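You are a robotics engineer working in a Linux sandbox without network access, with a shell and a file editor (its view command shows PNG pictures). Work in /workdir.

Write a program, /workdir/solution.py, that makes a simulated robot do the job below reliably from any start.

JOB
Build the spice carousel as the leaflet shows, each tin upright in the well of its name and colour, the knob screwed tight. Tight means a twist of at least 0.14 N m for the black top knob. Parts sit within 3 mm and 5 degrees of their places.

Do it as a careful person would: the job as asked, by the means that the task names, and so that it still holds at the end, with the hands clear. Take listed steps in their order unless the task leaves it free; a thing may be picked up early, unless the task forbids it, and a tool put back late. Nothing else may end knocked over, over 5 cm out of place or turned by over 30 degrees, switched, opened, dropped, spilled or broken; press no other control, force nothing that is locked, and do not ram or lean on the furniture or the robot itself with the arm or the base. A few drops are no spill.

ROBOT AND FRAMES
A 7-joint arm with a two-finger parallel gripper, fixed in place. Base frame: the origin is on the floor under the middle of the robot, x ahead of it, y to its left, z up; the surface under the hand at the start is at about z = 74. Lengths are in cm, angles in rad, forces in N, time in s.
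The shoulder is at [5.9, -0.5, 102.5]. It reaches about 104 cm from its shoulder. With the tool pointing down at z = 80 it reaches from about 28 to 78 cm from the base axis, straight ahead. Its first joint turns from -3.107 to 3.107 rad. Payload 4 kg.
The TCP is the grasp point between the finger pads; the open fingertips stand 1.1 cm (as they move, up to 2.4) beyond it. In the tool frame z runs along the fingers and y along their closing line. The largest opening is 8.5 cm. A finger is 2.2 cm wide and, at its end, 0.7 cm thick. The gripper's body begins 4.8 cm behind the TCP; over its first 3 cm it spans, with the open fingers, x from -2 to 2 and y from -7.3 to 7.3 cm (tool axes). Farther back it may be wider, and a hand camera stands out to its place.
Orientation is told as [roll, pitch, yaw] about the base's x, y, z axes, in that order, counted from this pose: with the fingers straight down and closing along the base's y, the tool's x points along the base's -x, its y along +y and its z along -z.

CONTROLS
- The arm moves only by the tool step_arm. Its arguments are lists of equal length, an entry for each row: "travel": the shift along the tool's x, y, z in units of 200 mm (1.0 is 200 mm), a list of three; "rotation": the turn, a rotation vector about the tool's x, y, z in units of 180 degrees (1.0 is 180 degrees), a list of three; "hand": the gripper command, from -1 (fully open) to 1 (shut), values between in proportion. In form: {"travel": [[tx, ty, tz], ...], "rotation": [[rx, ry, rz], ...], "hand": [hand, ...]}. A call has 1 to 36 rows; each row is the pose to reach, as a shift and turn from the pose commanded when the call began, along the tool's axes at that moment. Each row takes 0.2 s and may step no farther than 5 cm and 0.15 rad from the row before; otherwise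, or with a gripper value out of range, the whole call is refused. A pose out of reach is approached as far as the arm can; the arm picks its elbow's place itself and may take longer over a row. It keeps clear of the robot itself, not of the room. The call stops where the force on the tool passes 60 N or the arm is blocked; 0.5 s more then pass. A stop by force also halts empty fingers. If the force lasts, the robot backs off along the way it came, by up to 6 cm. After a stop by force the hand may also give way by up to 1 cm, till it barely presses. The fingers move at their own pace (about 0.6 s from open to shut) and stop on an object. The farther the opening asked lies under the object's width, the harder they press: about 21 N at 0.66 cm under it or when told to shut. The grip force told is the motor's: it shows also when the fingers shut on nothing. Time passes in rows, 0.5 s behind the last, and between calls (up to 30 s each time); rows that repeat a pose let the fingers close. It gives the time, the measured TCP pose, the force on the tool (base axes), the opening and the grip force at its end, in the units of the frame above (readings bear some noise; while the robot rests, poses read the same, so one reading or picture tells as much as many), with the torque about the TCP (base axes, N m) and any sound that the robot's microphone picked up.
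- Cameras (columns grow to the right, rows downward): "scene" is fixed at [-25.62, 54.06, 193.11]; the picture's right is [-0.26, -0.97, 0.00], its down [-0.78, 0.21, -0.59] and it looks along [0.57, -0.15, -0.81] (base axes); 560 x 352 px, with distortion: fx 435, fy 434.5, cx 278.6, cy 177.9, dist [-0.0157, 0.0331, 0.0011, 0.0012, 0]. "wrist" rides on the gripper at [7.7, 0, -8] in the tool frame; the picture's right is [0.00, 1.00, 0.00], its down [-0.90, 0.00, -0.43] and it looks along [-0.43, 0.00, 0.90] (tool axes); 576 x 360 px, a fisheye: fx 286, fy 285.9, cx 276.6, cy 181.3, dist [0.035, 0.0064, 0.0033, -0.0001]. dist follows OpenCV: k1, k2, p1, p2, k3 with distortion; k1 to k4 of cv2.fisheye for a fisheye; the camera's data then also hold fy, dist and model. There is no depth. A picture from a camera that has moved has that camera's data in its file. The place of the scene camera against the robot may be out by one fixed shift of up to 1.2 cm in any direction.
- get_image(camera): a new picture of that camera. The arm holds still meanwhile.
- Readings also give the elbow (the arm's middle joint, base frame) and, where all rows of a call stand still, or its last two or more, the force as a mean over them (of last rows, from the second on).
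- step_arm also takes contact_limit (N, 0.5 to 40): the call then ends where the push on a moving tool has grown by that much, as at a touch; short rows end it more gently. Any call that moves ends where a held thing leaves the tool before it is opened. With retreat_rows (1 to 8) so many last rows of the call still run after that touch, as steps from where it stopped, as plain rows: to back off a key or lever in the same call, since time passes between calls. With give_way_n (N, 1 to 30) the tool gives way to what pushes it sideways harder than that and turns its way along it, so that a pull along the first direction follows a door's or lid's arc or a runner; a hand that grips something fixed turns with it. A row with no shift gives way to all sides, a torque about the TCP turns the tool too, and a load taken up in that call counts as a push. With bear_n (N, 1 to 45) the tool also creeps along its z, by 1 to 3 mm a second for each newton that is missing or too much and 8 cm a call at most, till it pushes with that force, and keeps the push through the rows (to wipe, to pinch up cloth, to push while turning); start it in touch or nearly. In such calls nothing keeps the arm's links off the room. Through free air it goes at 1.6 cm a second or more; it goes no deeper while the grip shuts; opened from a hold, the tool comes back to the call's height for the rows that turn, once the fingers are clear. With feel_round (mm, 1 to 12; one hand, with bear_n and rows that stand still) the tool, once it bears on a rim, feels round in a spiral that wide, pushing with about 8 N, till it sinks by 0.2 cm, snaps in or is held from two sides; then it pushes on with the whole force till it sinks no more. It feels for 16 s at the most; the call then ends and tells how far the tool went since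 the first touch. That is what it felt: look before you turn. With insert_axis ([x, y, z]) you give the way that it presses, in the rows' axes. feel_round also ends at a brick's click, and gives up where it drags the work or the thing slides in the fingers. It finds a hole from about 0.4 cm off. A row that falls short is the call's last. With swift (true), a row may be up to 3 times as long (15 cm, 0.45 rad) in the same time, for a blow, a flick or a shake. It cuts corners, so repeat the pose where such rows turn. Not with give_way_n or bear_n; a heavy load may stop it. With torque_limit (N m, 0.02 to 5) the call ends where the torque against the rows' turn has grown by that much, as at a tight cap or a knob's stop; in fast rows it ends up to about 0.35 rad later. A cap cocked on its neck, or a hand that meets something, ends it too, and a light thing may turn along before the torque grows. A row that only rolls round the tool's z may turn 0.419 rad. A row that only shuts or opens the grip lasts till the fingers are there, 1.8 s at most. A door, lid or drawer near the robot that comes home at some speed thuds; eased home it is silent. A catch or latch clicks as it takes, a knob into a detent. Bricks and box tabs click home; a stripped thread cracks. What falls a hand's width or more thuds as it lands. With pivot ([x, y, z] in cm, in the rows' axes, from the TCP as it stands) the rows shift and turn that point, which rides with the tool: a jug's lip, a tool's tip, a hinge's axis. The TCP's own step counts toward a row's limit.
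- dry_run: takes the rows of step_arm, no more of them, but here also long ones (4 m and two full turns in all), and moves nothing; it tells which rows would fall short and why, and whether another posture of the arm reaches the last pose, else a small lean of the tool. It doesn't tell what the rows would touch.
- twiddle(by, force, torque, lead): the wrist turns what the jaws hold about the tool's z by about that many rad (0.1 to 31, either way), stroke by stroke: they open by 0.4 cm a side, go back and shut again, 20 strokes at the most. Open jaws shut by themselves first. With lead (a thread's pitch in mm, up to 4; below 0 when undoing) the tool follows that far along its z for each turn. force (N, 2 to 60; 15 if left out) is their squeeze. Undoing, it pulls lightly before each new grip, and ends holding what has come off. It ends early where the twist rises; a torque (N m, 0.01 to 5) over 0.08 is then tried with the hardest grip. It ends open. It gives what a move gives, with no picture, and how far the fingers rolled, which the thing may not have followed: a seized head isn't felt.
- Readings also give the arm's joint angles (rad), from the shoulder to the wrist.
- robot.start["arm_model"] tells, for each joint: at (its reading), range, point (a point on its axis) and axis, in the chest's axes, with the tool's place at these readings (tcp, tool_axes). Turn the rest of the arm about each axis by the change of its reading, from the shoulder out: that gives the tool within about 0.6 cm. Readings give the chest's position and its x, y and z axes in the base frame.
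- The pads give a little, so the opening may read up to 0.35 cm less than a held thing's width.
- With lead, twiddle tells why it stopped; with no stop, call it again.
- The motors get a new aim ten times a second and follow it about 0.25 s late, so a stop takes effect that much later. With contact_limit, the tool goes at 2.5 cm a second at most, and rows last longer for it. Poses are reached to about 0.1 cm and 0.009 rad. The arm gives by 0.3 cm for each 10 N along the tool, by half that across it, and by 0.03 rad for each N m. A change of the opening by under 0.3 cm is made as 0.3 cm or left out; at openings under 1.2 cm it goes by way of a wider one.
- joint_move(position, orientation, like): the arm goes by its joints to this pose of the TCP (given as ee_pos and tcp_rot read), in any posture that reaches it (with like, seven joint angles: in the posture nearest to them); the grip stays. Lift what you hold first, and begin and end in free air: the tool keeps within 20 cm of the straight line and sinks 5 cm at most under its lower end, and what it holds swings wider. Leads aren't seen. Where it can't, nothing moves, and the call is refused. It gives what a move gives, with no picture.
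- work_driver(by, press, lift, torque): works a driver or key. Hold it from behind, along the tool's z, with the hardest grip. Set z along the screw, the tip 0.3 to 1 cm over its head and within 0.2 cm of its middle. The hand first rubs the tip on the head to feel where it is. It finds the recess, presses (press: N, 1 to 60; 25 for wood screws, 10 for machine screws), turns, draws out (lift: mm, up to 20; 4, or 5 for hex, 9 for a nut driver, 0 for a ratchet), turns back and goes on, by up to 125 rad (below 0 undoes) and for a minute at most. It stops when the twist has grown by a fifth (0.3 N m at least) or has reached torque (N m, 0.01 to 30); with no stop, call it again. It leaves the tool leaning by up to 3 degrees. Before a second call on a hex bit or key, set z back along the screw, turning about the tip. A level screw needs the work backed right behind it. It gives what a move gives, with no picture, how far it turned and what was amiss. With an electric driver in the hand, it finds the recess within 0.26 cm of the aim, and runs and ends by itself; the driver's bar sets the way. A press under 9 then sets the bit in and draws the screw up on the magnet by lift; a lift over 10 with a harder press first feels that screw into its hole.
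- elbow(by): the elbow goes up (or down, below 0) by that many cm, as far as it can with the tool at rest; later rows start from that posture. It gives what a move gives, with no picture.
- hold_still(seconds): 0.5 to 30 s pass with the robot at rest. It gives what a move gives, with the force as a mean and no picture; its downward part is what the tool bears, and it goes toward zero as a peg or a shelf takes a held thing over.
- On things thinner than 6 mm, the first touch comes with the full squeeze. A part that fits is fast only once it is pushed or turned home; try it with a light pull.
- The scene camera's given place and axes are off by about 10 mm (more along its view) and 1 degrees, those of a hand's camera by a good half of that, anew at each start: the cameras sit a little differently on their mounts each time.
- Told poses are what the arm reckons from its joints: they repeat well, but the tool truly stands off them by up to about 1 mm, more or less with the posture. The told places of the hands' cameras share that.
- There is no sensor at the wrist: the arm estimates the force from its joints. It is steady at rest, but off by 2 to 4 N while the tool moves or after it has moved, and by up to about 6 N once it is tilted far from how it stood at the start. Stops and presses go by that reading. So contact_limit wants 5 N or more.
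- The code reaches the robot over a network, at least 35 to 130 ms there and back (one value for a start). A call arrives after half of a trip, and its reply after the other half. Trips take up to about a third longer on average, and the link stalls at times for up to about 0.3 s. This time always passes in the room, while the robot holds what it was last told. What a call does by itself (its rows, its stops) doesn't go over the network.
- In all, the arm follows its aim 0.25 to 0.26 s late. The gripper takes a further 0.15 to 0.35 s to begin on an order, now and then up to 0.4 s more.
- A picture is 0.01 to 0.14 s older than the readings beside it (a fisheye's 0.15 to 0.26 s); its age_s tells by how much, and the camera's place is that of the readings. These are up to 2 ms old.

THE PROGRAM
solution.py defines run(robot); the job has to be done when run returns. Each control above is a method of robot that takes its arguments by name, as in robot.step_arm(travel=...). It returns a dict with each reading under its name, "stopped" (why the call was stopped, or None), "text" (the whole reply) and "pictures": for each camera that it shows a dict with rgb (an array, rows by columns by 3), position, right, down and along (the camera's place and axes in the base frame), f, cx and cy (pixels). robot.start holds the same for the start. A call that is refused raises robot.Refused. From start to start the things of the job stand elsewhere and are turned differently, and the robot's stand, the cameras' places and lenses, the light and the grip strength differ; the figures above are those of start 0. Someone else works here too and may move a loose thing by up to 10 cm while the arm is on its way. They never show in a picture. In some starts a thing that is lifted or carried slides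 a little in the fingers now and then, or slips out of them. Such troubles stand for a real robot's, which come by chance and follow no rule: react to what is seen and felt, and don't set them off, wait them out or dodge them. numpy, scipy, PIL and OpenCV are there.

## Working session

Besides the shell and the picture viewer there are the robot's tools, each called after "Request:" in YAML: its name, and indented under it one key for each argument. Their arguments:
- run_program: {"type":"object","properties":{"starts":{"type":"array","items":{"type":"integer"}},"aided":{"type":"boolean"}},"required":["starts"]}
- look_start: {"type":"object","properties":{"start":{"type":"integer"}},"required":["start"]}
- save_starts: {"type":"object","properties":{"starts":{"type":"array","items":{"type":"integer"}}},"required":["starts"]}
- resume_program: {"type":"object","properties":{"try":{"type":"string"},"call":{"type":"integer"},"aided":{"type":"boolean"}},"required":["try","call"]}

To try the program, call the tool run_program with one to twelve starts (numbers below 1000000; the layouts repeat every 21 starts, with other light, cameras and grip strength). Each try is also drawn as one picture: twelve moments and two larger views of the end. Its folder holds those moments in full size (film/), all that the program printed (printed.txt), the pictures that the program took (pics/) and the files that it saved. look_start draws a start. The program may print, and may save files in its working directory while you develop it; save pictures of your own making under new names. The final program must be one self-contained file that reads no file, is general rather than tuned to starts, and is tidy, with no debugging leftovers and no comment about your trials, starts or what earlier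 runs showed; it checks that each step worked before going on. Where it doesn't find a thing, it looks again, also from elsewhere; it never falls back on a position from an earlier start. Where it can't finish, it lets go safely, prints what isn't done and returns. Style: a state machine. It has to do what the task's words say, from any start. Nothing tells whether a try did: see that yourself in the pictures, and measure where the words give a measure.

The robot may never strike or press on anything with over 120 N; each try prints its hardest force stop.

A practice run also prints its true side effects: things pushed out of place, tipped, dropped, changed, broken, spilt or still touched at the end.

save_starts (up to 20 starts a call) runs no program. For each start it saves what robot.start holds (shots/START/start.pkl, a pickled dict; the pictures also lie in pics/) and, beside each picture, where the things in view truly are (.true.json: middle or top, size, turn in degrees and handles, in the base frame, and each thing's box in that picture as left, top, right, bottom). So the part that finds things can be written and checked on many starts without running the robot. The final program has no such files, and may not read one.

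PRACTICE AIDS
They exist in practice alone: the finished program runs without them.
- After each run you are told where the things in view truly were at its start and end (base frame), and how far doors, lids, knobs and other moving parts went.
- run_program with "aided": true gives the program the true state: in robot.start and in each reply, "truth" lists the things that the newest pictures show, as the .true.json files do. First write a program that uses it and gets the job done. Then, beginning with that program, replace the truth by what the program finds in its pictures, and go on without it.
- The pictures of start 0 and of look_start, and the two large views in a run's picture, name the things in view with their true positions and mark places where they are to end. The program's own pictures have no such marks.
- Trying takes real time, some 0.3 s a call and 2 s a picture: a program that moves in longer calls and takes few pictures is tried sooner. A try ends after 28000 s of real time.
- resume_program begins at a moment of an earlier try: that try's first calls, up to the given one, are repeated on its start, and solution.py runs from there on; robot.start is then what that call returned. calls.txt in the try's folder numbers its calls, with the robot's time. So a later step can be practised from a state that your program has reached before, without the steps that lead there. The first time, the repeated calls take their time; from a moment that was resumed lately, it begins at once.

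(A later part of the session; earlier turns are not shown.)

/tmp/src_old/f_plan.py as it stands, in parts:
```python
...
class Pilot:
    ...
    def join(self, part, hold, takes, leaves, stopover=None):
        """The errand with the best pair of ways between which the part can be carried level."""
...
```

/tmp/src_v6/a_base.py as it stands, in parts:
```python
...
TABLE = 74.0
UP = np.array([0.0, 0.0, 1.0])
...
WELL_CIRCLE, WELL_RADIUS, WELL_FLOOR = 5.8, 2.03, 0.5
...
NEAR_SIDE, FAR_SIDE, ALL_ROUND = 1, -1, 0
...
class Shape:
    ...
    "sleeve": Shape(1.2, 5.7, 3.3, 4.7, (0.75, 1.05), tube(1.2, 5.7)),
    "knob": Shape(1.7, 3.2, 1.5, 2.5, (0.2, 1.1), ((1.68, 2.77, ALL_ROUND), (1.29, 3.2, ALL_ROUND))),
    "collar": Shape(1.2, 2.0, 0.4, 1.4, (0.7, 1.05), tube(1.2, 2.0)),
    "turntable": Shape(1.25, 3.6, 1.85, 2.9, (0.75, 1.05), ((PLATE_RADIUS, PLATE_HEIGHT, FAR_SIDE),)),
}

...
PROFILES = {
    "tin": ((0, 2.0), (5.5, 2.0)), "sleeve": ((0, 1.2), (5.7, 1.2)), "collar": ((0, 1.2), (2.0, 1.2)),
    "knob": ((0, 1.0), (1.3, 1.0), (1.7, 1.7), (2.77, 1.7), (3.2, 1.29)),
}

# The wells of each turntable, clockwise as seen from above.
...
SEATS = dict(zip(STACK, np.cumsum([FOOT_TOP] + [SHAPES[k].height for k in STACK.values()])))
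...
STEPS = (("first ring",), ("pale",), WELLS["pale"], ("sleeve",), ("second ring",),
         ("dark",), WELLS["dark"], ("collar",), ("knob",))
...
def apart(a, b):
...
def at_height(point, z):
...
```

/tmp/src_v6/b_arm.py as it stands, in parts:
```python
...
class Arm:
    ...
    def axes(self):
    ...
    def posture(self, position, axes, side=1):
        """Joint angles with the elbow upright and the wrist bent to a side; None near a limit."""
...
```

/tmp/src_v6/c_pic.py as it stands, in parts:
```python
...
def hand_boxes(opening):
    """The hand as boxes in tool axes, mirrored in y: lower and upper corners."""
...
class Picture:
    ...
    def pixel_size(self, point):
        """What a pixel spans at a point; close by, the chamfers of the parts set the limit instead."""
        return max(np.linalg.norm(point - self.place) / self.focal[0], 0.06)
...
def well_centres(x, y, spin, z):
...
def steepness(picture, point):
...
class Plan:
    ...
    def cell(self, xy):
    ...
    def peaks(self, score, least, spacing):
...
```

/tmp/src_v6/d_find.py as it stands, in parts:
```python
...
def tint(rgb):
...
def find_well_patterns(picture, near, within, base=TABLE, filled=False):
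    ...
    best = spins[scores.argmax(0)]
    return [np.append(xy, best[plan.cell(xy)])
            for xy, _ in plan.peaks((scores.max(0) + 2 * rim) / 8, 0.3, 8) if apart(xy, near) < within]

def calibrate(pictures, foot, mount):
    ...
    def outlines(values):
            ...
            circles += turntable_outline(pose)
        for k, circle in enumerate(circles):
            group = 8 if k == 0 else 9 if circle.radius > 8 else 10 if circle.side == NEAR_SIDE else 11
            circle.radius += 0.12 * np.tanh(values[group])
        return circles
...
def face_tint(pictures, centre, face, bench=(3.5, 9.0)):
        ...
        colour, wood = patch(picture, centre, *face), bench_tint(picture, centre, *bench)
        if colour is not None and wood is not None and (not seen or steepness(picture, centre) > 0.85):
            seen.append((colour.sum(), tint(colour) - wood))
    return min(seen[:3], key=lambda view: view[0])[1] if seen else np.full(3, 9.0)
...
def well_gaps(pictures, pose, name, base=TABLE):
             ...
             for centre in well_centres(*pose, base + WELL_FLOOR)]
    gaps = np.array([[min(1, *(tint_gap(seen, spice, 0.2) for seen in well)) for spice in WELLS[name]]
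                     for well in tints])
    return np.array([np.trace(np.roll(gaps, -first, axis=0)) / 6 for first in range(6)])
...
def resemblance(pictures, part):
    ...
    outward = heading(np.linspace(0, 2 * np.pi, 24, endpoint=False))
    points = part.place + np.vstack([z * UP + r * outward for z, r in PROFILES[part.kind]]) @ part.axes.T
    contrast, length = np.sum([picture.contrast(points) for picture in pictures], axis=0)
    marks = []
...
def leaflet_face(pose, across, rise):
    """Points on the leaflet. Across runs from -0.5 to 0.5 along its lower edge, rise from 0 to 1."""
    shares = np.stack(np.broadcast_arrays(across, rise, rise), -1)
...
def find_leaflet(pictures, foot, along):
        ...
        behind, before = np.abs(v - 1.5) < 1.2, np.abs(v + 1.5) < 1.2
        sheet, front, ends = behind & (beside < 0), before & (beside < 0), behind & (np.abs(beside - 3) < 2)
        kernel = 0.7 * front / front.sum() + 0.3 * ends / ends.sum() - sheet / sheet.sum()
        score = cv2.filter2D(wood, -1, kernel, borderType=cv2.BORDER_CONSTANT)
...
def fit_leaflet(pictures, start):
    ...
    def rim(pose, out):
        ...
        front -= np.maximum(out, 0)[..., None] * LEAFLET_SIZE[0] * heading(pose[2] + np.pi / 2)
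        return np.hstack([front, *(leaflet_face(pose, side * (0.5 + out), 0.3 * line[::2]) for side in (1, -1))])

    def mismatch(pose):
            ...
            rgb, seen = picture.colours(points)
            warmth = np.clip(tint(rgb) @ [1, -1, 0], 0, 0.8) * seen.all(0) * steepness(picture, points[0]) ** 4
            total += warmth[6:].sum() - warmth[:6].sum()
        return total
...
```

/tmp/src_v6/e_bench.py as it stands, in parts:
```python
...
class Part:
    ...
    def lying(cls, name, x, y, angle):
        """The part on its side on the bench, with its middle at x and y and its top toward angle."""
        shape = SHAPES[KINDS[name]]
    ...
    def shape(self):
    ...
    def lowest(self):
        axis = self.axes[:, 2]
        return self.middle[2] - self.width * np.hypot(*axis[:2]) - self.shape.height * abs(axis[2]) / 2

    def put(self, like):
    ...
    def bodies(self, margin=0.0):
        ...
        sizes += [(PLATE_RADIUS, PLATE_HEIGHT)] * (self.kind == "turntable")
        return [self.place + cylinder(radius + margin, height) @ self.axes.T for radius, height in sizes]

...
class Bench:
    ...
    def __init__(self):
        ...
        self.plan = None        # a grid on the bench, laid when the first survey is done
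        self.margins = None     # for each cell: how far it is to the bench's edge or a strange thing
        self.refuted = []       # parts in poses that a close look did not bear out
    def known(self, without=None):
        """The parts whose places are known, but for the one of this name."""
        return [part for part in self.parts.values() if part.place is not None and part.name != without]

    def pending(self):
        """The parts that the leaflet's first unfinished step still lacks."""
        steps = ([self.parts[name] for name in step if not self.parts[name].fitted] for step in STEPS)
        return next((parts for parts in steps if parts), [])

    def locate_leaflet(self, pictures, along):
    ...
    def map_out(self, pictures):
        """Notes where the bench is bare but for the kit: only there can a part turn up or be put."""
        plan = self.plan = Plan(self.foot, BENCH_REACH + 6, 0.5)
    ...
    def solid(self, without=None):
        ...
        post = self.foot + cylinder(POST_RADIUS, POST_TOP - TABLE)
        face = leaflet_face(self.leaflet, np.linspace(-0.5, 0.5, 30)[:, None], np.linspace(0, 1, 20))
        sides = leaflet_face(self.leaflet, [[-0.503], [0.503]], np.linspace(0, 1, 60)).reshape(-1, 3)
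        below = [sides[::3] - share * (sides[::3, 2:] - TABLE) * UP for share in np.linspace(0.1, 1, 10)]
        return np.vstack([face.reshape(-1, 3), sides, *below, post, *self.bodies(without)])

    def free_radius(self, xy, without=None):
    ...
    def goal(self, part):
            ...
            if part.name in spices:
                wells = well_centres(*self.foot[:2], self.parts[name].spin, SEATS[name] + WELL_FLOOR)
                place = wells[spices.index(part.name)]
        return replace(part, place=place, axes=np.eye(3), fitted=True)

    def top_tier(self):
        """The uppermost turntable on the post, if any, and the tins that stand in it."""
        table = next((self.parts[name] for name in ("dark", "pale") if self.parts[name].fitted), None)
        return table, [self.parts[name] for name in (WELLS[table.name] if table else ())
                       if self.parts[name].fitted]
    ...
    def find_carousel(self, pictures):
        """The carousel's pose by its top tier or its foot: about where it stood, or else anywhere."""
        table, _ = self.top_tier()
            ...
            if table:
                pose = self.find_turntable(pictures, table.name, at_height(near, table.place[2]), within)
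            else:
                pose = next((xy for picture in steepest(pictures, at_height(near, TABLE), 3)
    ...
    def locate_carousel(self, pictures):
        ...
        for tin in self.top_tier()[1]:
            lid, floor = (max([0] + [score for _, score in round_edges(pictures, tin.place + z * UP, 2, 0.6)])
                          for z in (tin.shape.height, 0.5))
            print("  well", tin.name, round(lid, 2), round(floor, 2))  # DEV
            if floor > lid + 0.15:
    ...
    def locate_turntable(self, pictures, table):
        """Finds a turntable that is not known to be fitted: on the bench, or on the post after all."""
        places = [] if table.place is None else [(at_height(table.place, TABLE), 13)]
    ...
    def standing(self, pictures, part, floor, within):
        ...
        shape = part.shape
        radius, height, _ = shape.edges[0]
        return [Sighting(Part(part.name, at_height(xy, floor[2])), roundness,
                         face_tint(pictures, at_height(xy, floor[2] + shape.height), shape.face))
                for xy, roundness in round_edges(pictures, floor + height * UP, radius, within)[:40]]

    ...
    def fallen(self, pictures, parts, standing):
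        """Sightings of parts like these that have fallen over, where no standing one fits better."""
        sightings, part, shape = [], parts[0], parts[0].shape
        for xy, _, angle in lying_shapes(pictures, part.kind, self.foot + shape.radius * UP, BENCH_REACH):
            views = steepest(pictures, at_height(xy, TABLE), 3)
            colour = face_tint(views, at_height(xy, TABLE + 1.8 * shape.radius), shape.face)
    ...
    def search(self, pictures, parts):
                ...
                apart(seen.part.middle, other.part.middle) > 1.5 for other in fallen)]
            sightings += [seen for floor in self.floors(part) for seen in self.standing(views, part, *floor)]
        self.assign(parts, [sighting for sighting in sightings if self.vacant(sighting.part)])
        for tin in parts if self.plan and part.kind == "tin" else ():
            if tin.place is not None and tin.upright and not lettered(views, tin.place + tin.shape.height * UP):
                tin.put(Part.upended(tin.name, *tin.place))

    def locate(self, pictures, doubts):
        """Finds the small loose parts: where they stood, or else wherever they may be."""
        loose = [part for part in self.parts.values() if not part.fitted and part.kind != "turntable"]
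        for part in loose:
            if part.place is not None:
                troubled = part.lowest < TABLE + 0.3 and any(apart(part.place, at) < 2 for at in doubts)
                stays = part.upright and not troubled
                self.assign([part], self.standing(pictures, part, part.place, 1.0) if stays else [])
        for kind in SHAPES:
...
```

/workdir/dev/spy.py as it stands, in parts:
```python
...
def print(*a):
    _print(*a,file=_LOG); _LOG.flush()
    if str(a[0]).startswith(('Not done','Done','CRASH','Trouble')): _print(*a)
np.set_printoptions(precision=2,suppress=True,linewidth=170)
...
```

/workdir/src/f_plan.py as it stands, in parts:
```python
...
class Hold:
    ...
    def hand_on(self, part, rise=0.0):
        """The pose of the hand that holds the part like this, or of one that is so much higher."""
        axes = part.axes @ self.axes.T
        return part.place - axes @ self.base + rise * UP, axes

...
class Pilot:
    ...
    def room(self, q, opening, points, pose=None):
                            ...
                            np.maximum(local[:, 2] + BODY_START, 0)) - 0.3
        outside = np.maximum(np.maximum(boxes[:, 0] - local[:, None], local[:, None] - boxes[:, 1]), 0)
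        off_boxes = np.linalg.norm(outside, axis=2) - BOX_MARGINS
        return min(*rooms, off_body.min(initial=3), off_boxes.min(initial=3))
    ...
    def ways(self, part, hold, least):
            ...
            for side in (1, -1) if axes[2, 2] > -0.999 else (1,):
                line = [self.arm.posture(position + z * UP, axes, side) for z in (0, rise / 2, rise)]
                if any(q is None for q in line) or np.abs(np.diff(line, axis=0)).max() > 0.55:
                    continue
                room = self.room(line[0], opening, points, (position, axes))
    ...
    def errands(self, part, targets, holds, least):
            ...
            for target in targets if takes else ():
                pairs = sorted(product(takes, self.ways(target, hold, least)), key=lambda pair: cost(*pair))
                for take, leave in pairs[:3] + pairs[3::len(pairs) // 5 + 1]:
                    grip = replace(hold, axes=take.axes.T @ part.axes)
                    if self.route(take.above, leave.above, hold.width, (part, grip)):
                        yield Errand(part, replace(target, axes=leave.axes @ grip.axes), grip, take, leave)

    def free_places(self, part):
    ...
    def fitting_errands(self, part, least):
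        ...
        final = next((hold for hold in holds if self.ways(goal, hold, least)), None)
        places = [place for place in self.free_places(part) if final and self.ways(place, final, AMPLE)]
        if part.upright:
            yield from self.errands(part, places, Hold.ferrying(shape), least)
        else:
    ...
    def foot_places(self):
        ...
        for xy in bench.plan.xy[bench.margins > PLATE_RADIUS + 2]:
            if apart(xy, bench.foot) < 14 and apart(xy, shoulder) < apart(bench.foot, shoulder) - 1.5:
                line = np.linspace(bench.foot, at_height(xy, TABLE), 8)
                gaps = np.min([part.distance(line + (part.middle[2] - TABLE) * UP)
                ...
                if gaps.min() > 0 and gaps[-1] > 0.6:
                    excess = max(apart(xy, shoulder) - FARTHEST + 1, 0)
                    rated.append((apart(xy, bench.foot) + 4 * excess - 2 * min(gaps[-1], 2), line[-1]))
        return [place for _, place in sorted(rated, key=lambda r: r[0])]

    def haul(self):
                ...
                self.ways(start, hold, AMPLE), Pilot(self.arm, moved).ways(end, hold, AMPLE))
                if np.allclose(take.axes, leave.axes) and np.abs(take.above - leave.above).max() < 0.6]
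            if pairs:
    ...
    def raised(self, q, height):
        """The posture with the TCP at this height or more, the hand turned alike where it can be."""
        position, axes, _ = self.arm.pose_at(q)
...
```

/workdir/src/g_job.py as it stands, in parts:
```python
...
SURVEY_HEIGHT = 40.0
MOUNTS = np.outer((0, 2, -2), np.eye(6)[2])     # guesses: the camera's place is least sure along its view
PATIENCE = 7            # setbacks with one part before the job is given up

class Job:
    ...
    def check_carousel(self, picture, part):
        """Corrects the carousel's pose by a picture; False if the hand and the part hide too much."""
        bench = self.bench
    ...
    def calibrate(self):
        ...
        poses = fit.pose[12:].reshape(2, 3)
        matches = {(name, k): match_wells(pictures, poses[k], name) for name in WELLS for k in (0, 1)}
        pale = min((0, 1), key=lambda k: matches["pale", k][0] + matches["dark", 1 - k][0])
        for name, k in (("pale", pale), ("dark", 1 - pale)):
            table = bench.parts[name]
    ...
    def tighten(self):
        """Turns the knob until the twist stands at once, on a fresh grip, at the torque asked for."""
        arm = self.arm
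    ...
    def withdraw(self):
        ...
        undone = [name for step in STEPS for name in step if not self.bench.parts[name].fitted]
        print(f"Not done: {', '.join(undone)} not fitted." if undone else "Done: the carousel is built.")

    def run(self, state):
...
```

```bash
cd /workdir; cat > /tmp/e4.py <<'E'
exec(open('/workdir/dev/sub.py').read())
A,C,D,B,F,G='a_base.py','c_pic.py','d_find.py','e_bench.py','f_plan.py','g_job.py'
sub(A,'''Shape(1.7, 3.2, 1.5, 2.5, (0.2, 1.1), ((1.68, 2.77''','''Shape(1.7, 3.2, 1.5, 2.5, (0.2, 1.1),
                  ((1.68, 2.77''')
sub(A,'''Shape(1.25, 3.6, 1.85, 2.9, (0.75, 1.05), ((PLATE''','''Shape(1.25, 3.6, 1.85, 2.9, (0.75, 1.05),
                       ((PLATE''')
sub(A,'''    "tin": ((0, 2.0), (5.5, 2.0)), "sleeve": ((0, 1.2), (5.7, 1.2)), "collar": ((0, 1.2), (2.0, 1.2)),
''','''    "tin": ((0, 2.0), (5.5, 2.0)),
    "sleeve": ((0, 1.2), (5.7, 1.2)),
    "collar": ((0, 1.2), (2.0, 1.2)),
''')
sub(C,'close by, the chamfers of the parts set the limit instead.','close by, the parts\' chamfers set the limit instead.')
sub(D,'''    return [np.append(xy, best[plan.cell(xy)])
            for xy, _ in plan.peaks((scores.max(0) + 2 * rim) / 8, 0.3, 8) if apart(xy, near) < within]''','''    peaks = plan.peaks((scores.max(0) + 2 * rim) / 8, 0.3, 8)
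    return [np.append(xy, best[plan.cell(xy)]) for xy, _ in peaks if apart(xy, near) < within]''')
sub(D,'''            group = 8 if k == 0 else 9 if circle.radius > 8 else 10 if circle.side == NEAR_SIDE else 11
            circle.radius += 0.12 * np.tanh(values[group])''','''            foot_rim, plate_rim, well_rim, well_floor = 0.12 * np.tanh(values[8:12])
            circle.radius += (foot_rim if k == 0 else plate_rim if circle.radius > 8
                              else well_rim if circle.side == NEAR_SIDE else well_floor)''')
sub(D,'''        for k, circle in enumerate(circles):
            foot_rim, plate_rim, well_rim, well_floor = 0.12 * np.tanh(values[8:12])
''','''        foot_rim, plate_rim, well_rim, well_floor = 0.12 * np.tanh(values[8:12])
        for k, circle in enumerate(circles):
''')
sub(D,'''        if colour is not None and wood is not None and (not seen or steepness(picture, centre) > 0.85):
''','''        steep = steepness(picture, centre) > 0.85
        if colour is not None and wood is not None and (steep or not seen):
''')
sub(D,'''    gaps = np.array([[min(1, *(tint_gap(seen, spice, 0.2) for seen in well)) for spice in WELLS[name]]
                     for well in tints])''','''    gaps = np.array([[min(1, *(tint_gap(seen, spice, 0.2) for seen in well))
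                      for spice in WELLS[name]] for well in tints])''')
sub(D,'''    points = part.place + np.vstack([z * UP + r * outward for z, r in PROFILES[part.kind]]) @ part.axes.T
''','''    rims = np.vstack([z * UP + radius * outward for z, radius in PROFILES[part.kind]])
    points = part.place + rims @ part.axes.T
''')
sub(D,'Points on the leaflet. Across runs from -0.5 to 0.5 along its lower edge, rise from 0 to 1.','Points on the leaflet: across runs from -0.5 to 0.5, and rise from 0 to 1.')
sub(D,'''        sheet, front, ends = behind & (beside < 0), before & (beside < 0), behind & (np.abs(beside - 3) < 2)
''','''        sheet, front = behind & (beside < 0), before & (beside < 0)
        ends = behind & (np.abs(beside - 3) < 2)
''')
sub(D,'''        return np.hstack([front, *(leaflet_face(pose, side * (0.5 + out), 0.3 * line[::2]) for side in (1, -1))])
''','''        sides = [leaflet_face(pose, side * (0.5 + out), 0.3 * line[::2]) for side in (1, -1)]
        return np.hstack([front, *sides])
''')
sub(D,'''            warmth = np.clip(tint(rgb) @ [1, -1, 0], 0, 0.8) * seen.all(0) * steepness(picture, points[0]) ** 4
''','''            weight = seen.all(0) * steepness(picture, points[0]) ** 4
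            warmth = np.clip(tint(rgb) @ [1, -1, 0], 0, 0.8) * weight
''')
sub(B,'The part on its side on the bench, with its middle at x and y and its top toward angle.','The part on its side on the bench: its middle at x and y, its top toward angle.')
sub(B,'''        return self.middle[2] - self.width * np.hypot(*axis[:2]) - self.shape.height * abs(axis[2]) / 2
''','''        depth = self.width * np.hypot(*axis[:2]) + self.shape.height * abs(axis[2]) / 2
        return self.middle[2] - depth
''')
sub(B,'''@ self.axes.T for radius, height in sizes]''','''@ self.axes.T
                for radius, height in sizes]''')
sub(B,'''# for each cell: how far it is to the bench's edge or a strange thing''','''# for each cell: the way to the bench's edge or a strange thing''')
sub(B,'''        return [part for part in self.parts.values() if part.place is not None and part.name != without]''','''        return [part for part in self.parts.values()
                if part.place is not None and part.name != without]''')
sub(B,'''        steps = ([self.parts[name] for name in step if not self.parts[name].fitted] for step in STEPS)
''','''        steps = ([self.parts[name] for name in step if not self.parts[name].fitted]
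                 for step in STEPS)
''')
sub(B,'Notes where the bench is bare but for the kit: only there can a part turn up or be put.','Notes where the bench is bare but for the kit: there a part may turn up or be put.')
sub(B,'''        face = leaflet_face(self.leaflet, np.linspace(-0.5, 0.5, 30)[:, None], np.linspace(0, 1, 20))
        sides = leaflet_face(self.leaflet, [[-0.503], [0.503]], np.linspace(0, 1, 60)).reshape(-1, 3)
        below = [sides[::3] - share * (sides[::3, 2:] - TABLE) * UP for share in np.linspace(0.1, 1, 10)]
        return np.vstack([face.reshape(-1, 3), sides, *below, post, *self.bodies(without)])
''','''        face, sides = (
            leaflet_face(self.leaflet, across[:, None], np.linspace(0, 1, rows)).reshape(-1, 3)
            for across, rows in ((np.linspace(-0.5, 0.5, 30), 20), (np.array([-0.503, 0.503]), 60)))
        below = [sides[::3] - share * (sides[::3, 2:] - TABLE) * UP
                 for share in np.linspace(0.1, 1, 10)]
        return np.vstack([face, sides, *below, post, *self.bodies(without)])
''')
sub(B,'''                wells = well_centres(*self.foot[:2], self.parts[name].spin, SEATS[name] + WELL_FLOOR)
                place = wells[spices.index(part.name)]
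''','''                spin, floor = self.parts[name].spin, SEATS[name] + WELL_FLOOR
                place = well_centres(*self.foot[:2], spin, floor)[spices.index(part.name)]
''')
sub(B,'''        table = next((self.parts[name] for name in ("dark", "pale") if self.parts[name].fitted), None)
''','''        tables = (self.parts[name] for name in reversed(WELLS))
        table = next((table for table in tables if table.fitted), None)
''')
sub(B,"The carousel's pose by its top tier or its foot: about where it stood, or else anywhere.","The carousel's pose by its top tier or its foot: near where it stood, or anywhere.")
sub(B,'''                pose = self.find_turntable(pictures, table.name, at_height(near, table.place[2]), within)
''','''                base = at_height(near, table.place[2])
                pose = self.find_turntable(pictures, table.name, base, within)
''')
sub(B,'''            lid, floor = (max([0] + [score for _, score in round_edges(pictures, tin.place + z * UP, 2, 0.6)])
                          for z in (tin.shape.height, 0.5))
''','''            circles = (round_edges(pictures, tin.place + z * UP, tin.shape.radius, 0.6)
                       for z in (tin.shape.height, 0.5))
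            lid, floor = (max((score for _, score in found), default=0) for found in circles)
''')
sub(B,'Finds a turntable that is not known to be fitted: on the bench, or on the post after all.','Finds a turntable not known to be fitted: on the bench, or on the post after all.')
sub(B,'''        radius, height, _ = shape.edges[0]
        return''','''        radius, height, _ = shape.edges[0]
        tops = round_edges(pictures, floor + height * UP, radius, within)
        return''')
sub(B,'''for xy, roundness in round_edges(pictures, floor + height * UP, radius, within)[:40]]''','''for xy, roundness in tops[:40]]''')
sub(B,'Sightings of parts like these that have fallen over, where no standing one fits better.','Sightings of such parts that have fallen over, where no standing one fits better.')
sub(B,'''        for xy, _, angle in lying_shapes(pictures, part.kind, self.foot + shape.radius * UP, BENCH_REACH):
''','''        centre = self.foot + shape.radius * UP
        for xy, _, angle in lying_shapes(pictures, part.kind, centre, BENCH_REACH):
''')
sub(B,'''[seen for floor in self.floors(part) for seen in self.standing(views, part, *floor)]''','''[seen for floor in self.floors(part)
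                          for seen in self.standing(views, part, *floor)]''')
sub(B,'''            if tin.place is not None and tin.upright and not lettered(views, tin.place + tin.shape.height * UP):
''','''            stands = tin.place is not None and tin.upright
            if stands and not lettered(views, tin.place + tin.shape.height * UP):
''')
sub(B,'''        loose = [part for part in self.parts.values() if not part.fitted and part.kind != "turntable"]
''','''        loose = [part for part in self.parts.values()
                 if not part.fitted and part.kind != "turntable"]
''')
sub(B,'''                troubled = part.lowest < TABLE + 0.3 and any(apart(part.place, at) < 2 for at in doubts)
                stays = part.upright and not troubled
''','''                troubled = any(apart(part.place, at) < 2 for at in doubts)
                stays = part.upright and not (troubled and part.lowest < TABLE + 0.3)
''')
sub(F,'''        outside = np.maximum(np.maximum(boxes[:, 0] - local[:, None], local[:, None] - boxes[:, 1]), 0)
''','''        outside = local[:, None] - np.clip(local[:, None], boxes[:, 0], boxes[:, 1])
''')
sub(F,'''                line = [self.arm.posture(position + z * UP, axes, side) for z in (0, rise / 2, rise)]
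''','''                line = [self.arm.posture(position + z * UP, axes, side)
                        for z in (0, rise / 2, rise)]
''')
sub(F,'''                pairs = sorted(product(takes, self.ways(target, hold, least)), key=lambda pair: cost(*pair))
''','''                leaves = self.ways(target, hold, least)
                pairs = sorted(product(takes, leaves), key=lambda pair: cost(*pair))
''')
sub(F,'''                        yield Errand(part, replace(target, axes=leave.axes @ grip.axes), grip, take, leave)
''','''                        left = replace(target, axes=leave.axes @ grip.axes)
                        yield Errand(part, left, grip, take, leave)
''')
sub(F,'''        places = [place for place in self.free_places(part) if final and self.ways(place, final, AMPLE)]
''','''        places = [place for place in self.free_places(part)
                  if final and self.ways(place, final, AMPLE)]
''')
sub(F,'''            if apart(xy, bench.foot) < 14 and apart(xy, shoulder) < apart(bench.foot, shoulder) - 1.5:
''','''            way, reach = apart(xy, bench.foot), apart(xy, shoulder)
            if way < 14 and reach < apart(bench.foot, shoulder) - 1.5:
''')
sub(F,'''                    excess = max(apart(xy, shoulder) - FARTHEST + 1, 0)
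                    rated.append((apart(xy, bench.foot) + 4 * excess - 2 * min(gaps[-1], 2), line[-1]))
''','''                    excess = max(reach - FARTHEST + 1, 0)
                    rated.append((way + 4 * excess - 2 * min(gaps[-1], 2), line[-1]))
''')
sub(F,'''                if np.allclose(take.axes, leave.axes) and np.abs(take.above - leave.above).max() < 0.6]''','''                if np.allclose(take.axes, leave.axes) and abs(take.above - leave.above).max() < 0.6]''')
sub(F,'The posture with the TCP at this height or more, the hand turned alike where it can be.','The posture with the TCP at this height or more, the hand turned alike if it can be.')
sub(G,'''MOUNTS = np.outer((0, 2, -2), np.eye(6)[2])     # guesses: the camera's place is least sure along its view
''','''# First guesses at the camera's mount: its place is least sure along its view.
MOUNTS = np.outer((0, 2, -2), np.eye(6)[2])
''')
sub(G,"Corrects the carousel's pose by a picture; False if the hand and the part hide too much.","Corrects the carousel's pose by a picture; False if hand and part hide too much.")
sub(G,'''        matches = {(name, k): match_wells(pictures, poses[k], name) for name in WELLS for k in (0, 1)}
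''','''        matches = {(name, k): match_wells(pictures, poses[k], name)
                   for name in WELLS for k in (0, 1)}
''')
sub(G,'Turns the knob until the twist stands at once, on a fresh grip, at the torque asked for.','Turns the knob until, on a fresh grip, the twist stands at once at the torque set.')
sub(G,'''        print(f"Not done: {', '.join(undone)} not fitted." if undone else "Done: the carousel is built.")
''','''        print(f"Not done: {', '.join(undone)} not fitted." if undone else "The carousel is built.")
''')
E
python3 /tmp/e4.py; for f in src/*.py; do awk -v f=$(basename $f) 'length>100 && !/# DEV$/ {print f":"FNR": "$0}' $f; done; sed -i "s/('Not done','Done','CRASH','Trouble')/('Not done','Done','The car','CRASH','Trouble')/" dev/spy.py; python3 dev/build.py dev; python3 - <<'E'
exec(open('/workdir/dev/st.py').read())
j=resurvey('036_start299',[k for k,s in pickle.load(open('/workdir/runs/036_start299/meta.pkl','rb'))['states'].items() if s[1]=='survey'][2])
e=j.pilot.errand(j.bench.pending()); print(e.part.name, e.hold.endwise)
for o in (8.5,6.9,5.4,2.4,0): b=hand_boxes(o); print((b[:,0]<=b[:,1]).all())
E
```

```text
  leaflet 0.9550479044834405 [67.8  27.15 -0.71]
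  well caraway 0.83 0.54
  well mace 0.83 0
  well nutmeg 0.53 0.37
  well fennel 0.8 0.45
  survey [] [('turmeric', array([39.64, 10.35, 76.  ]), array([-0.28,  0.96,  0.  ])), ('chilli', array([76.03, -5.36, 74.  ]), array([0., 0., 1.]))]
survey 9.4s
turmeric True
True
True
True
True
True
```

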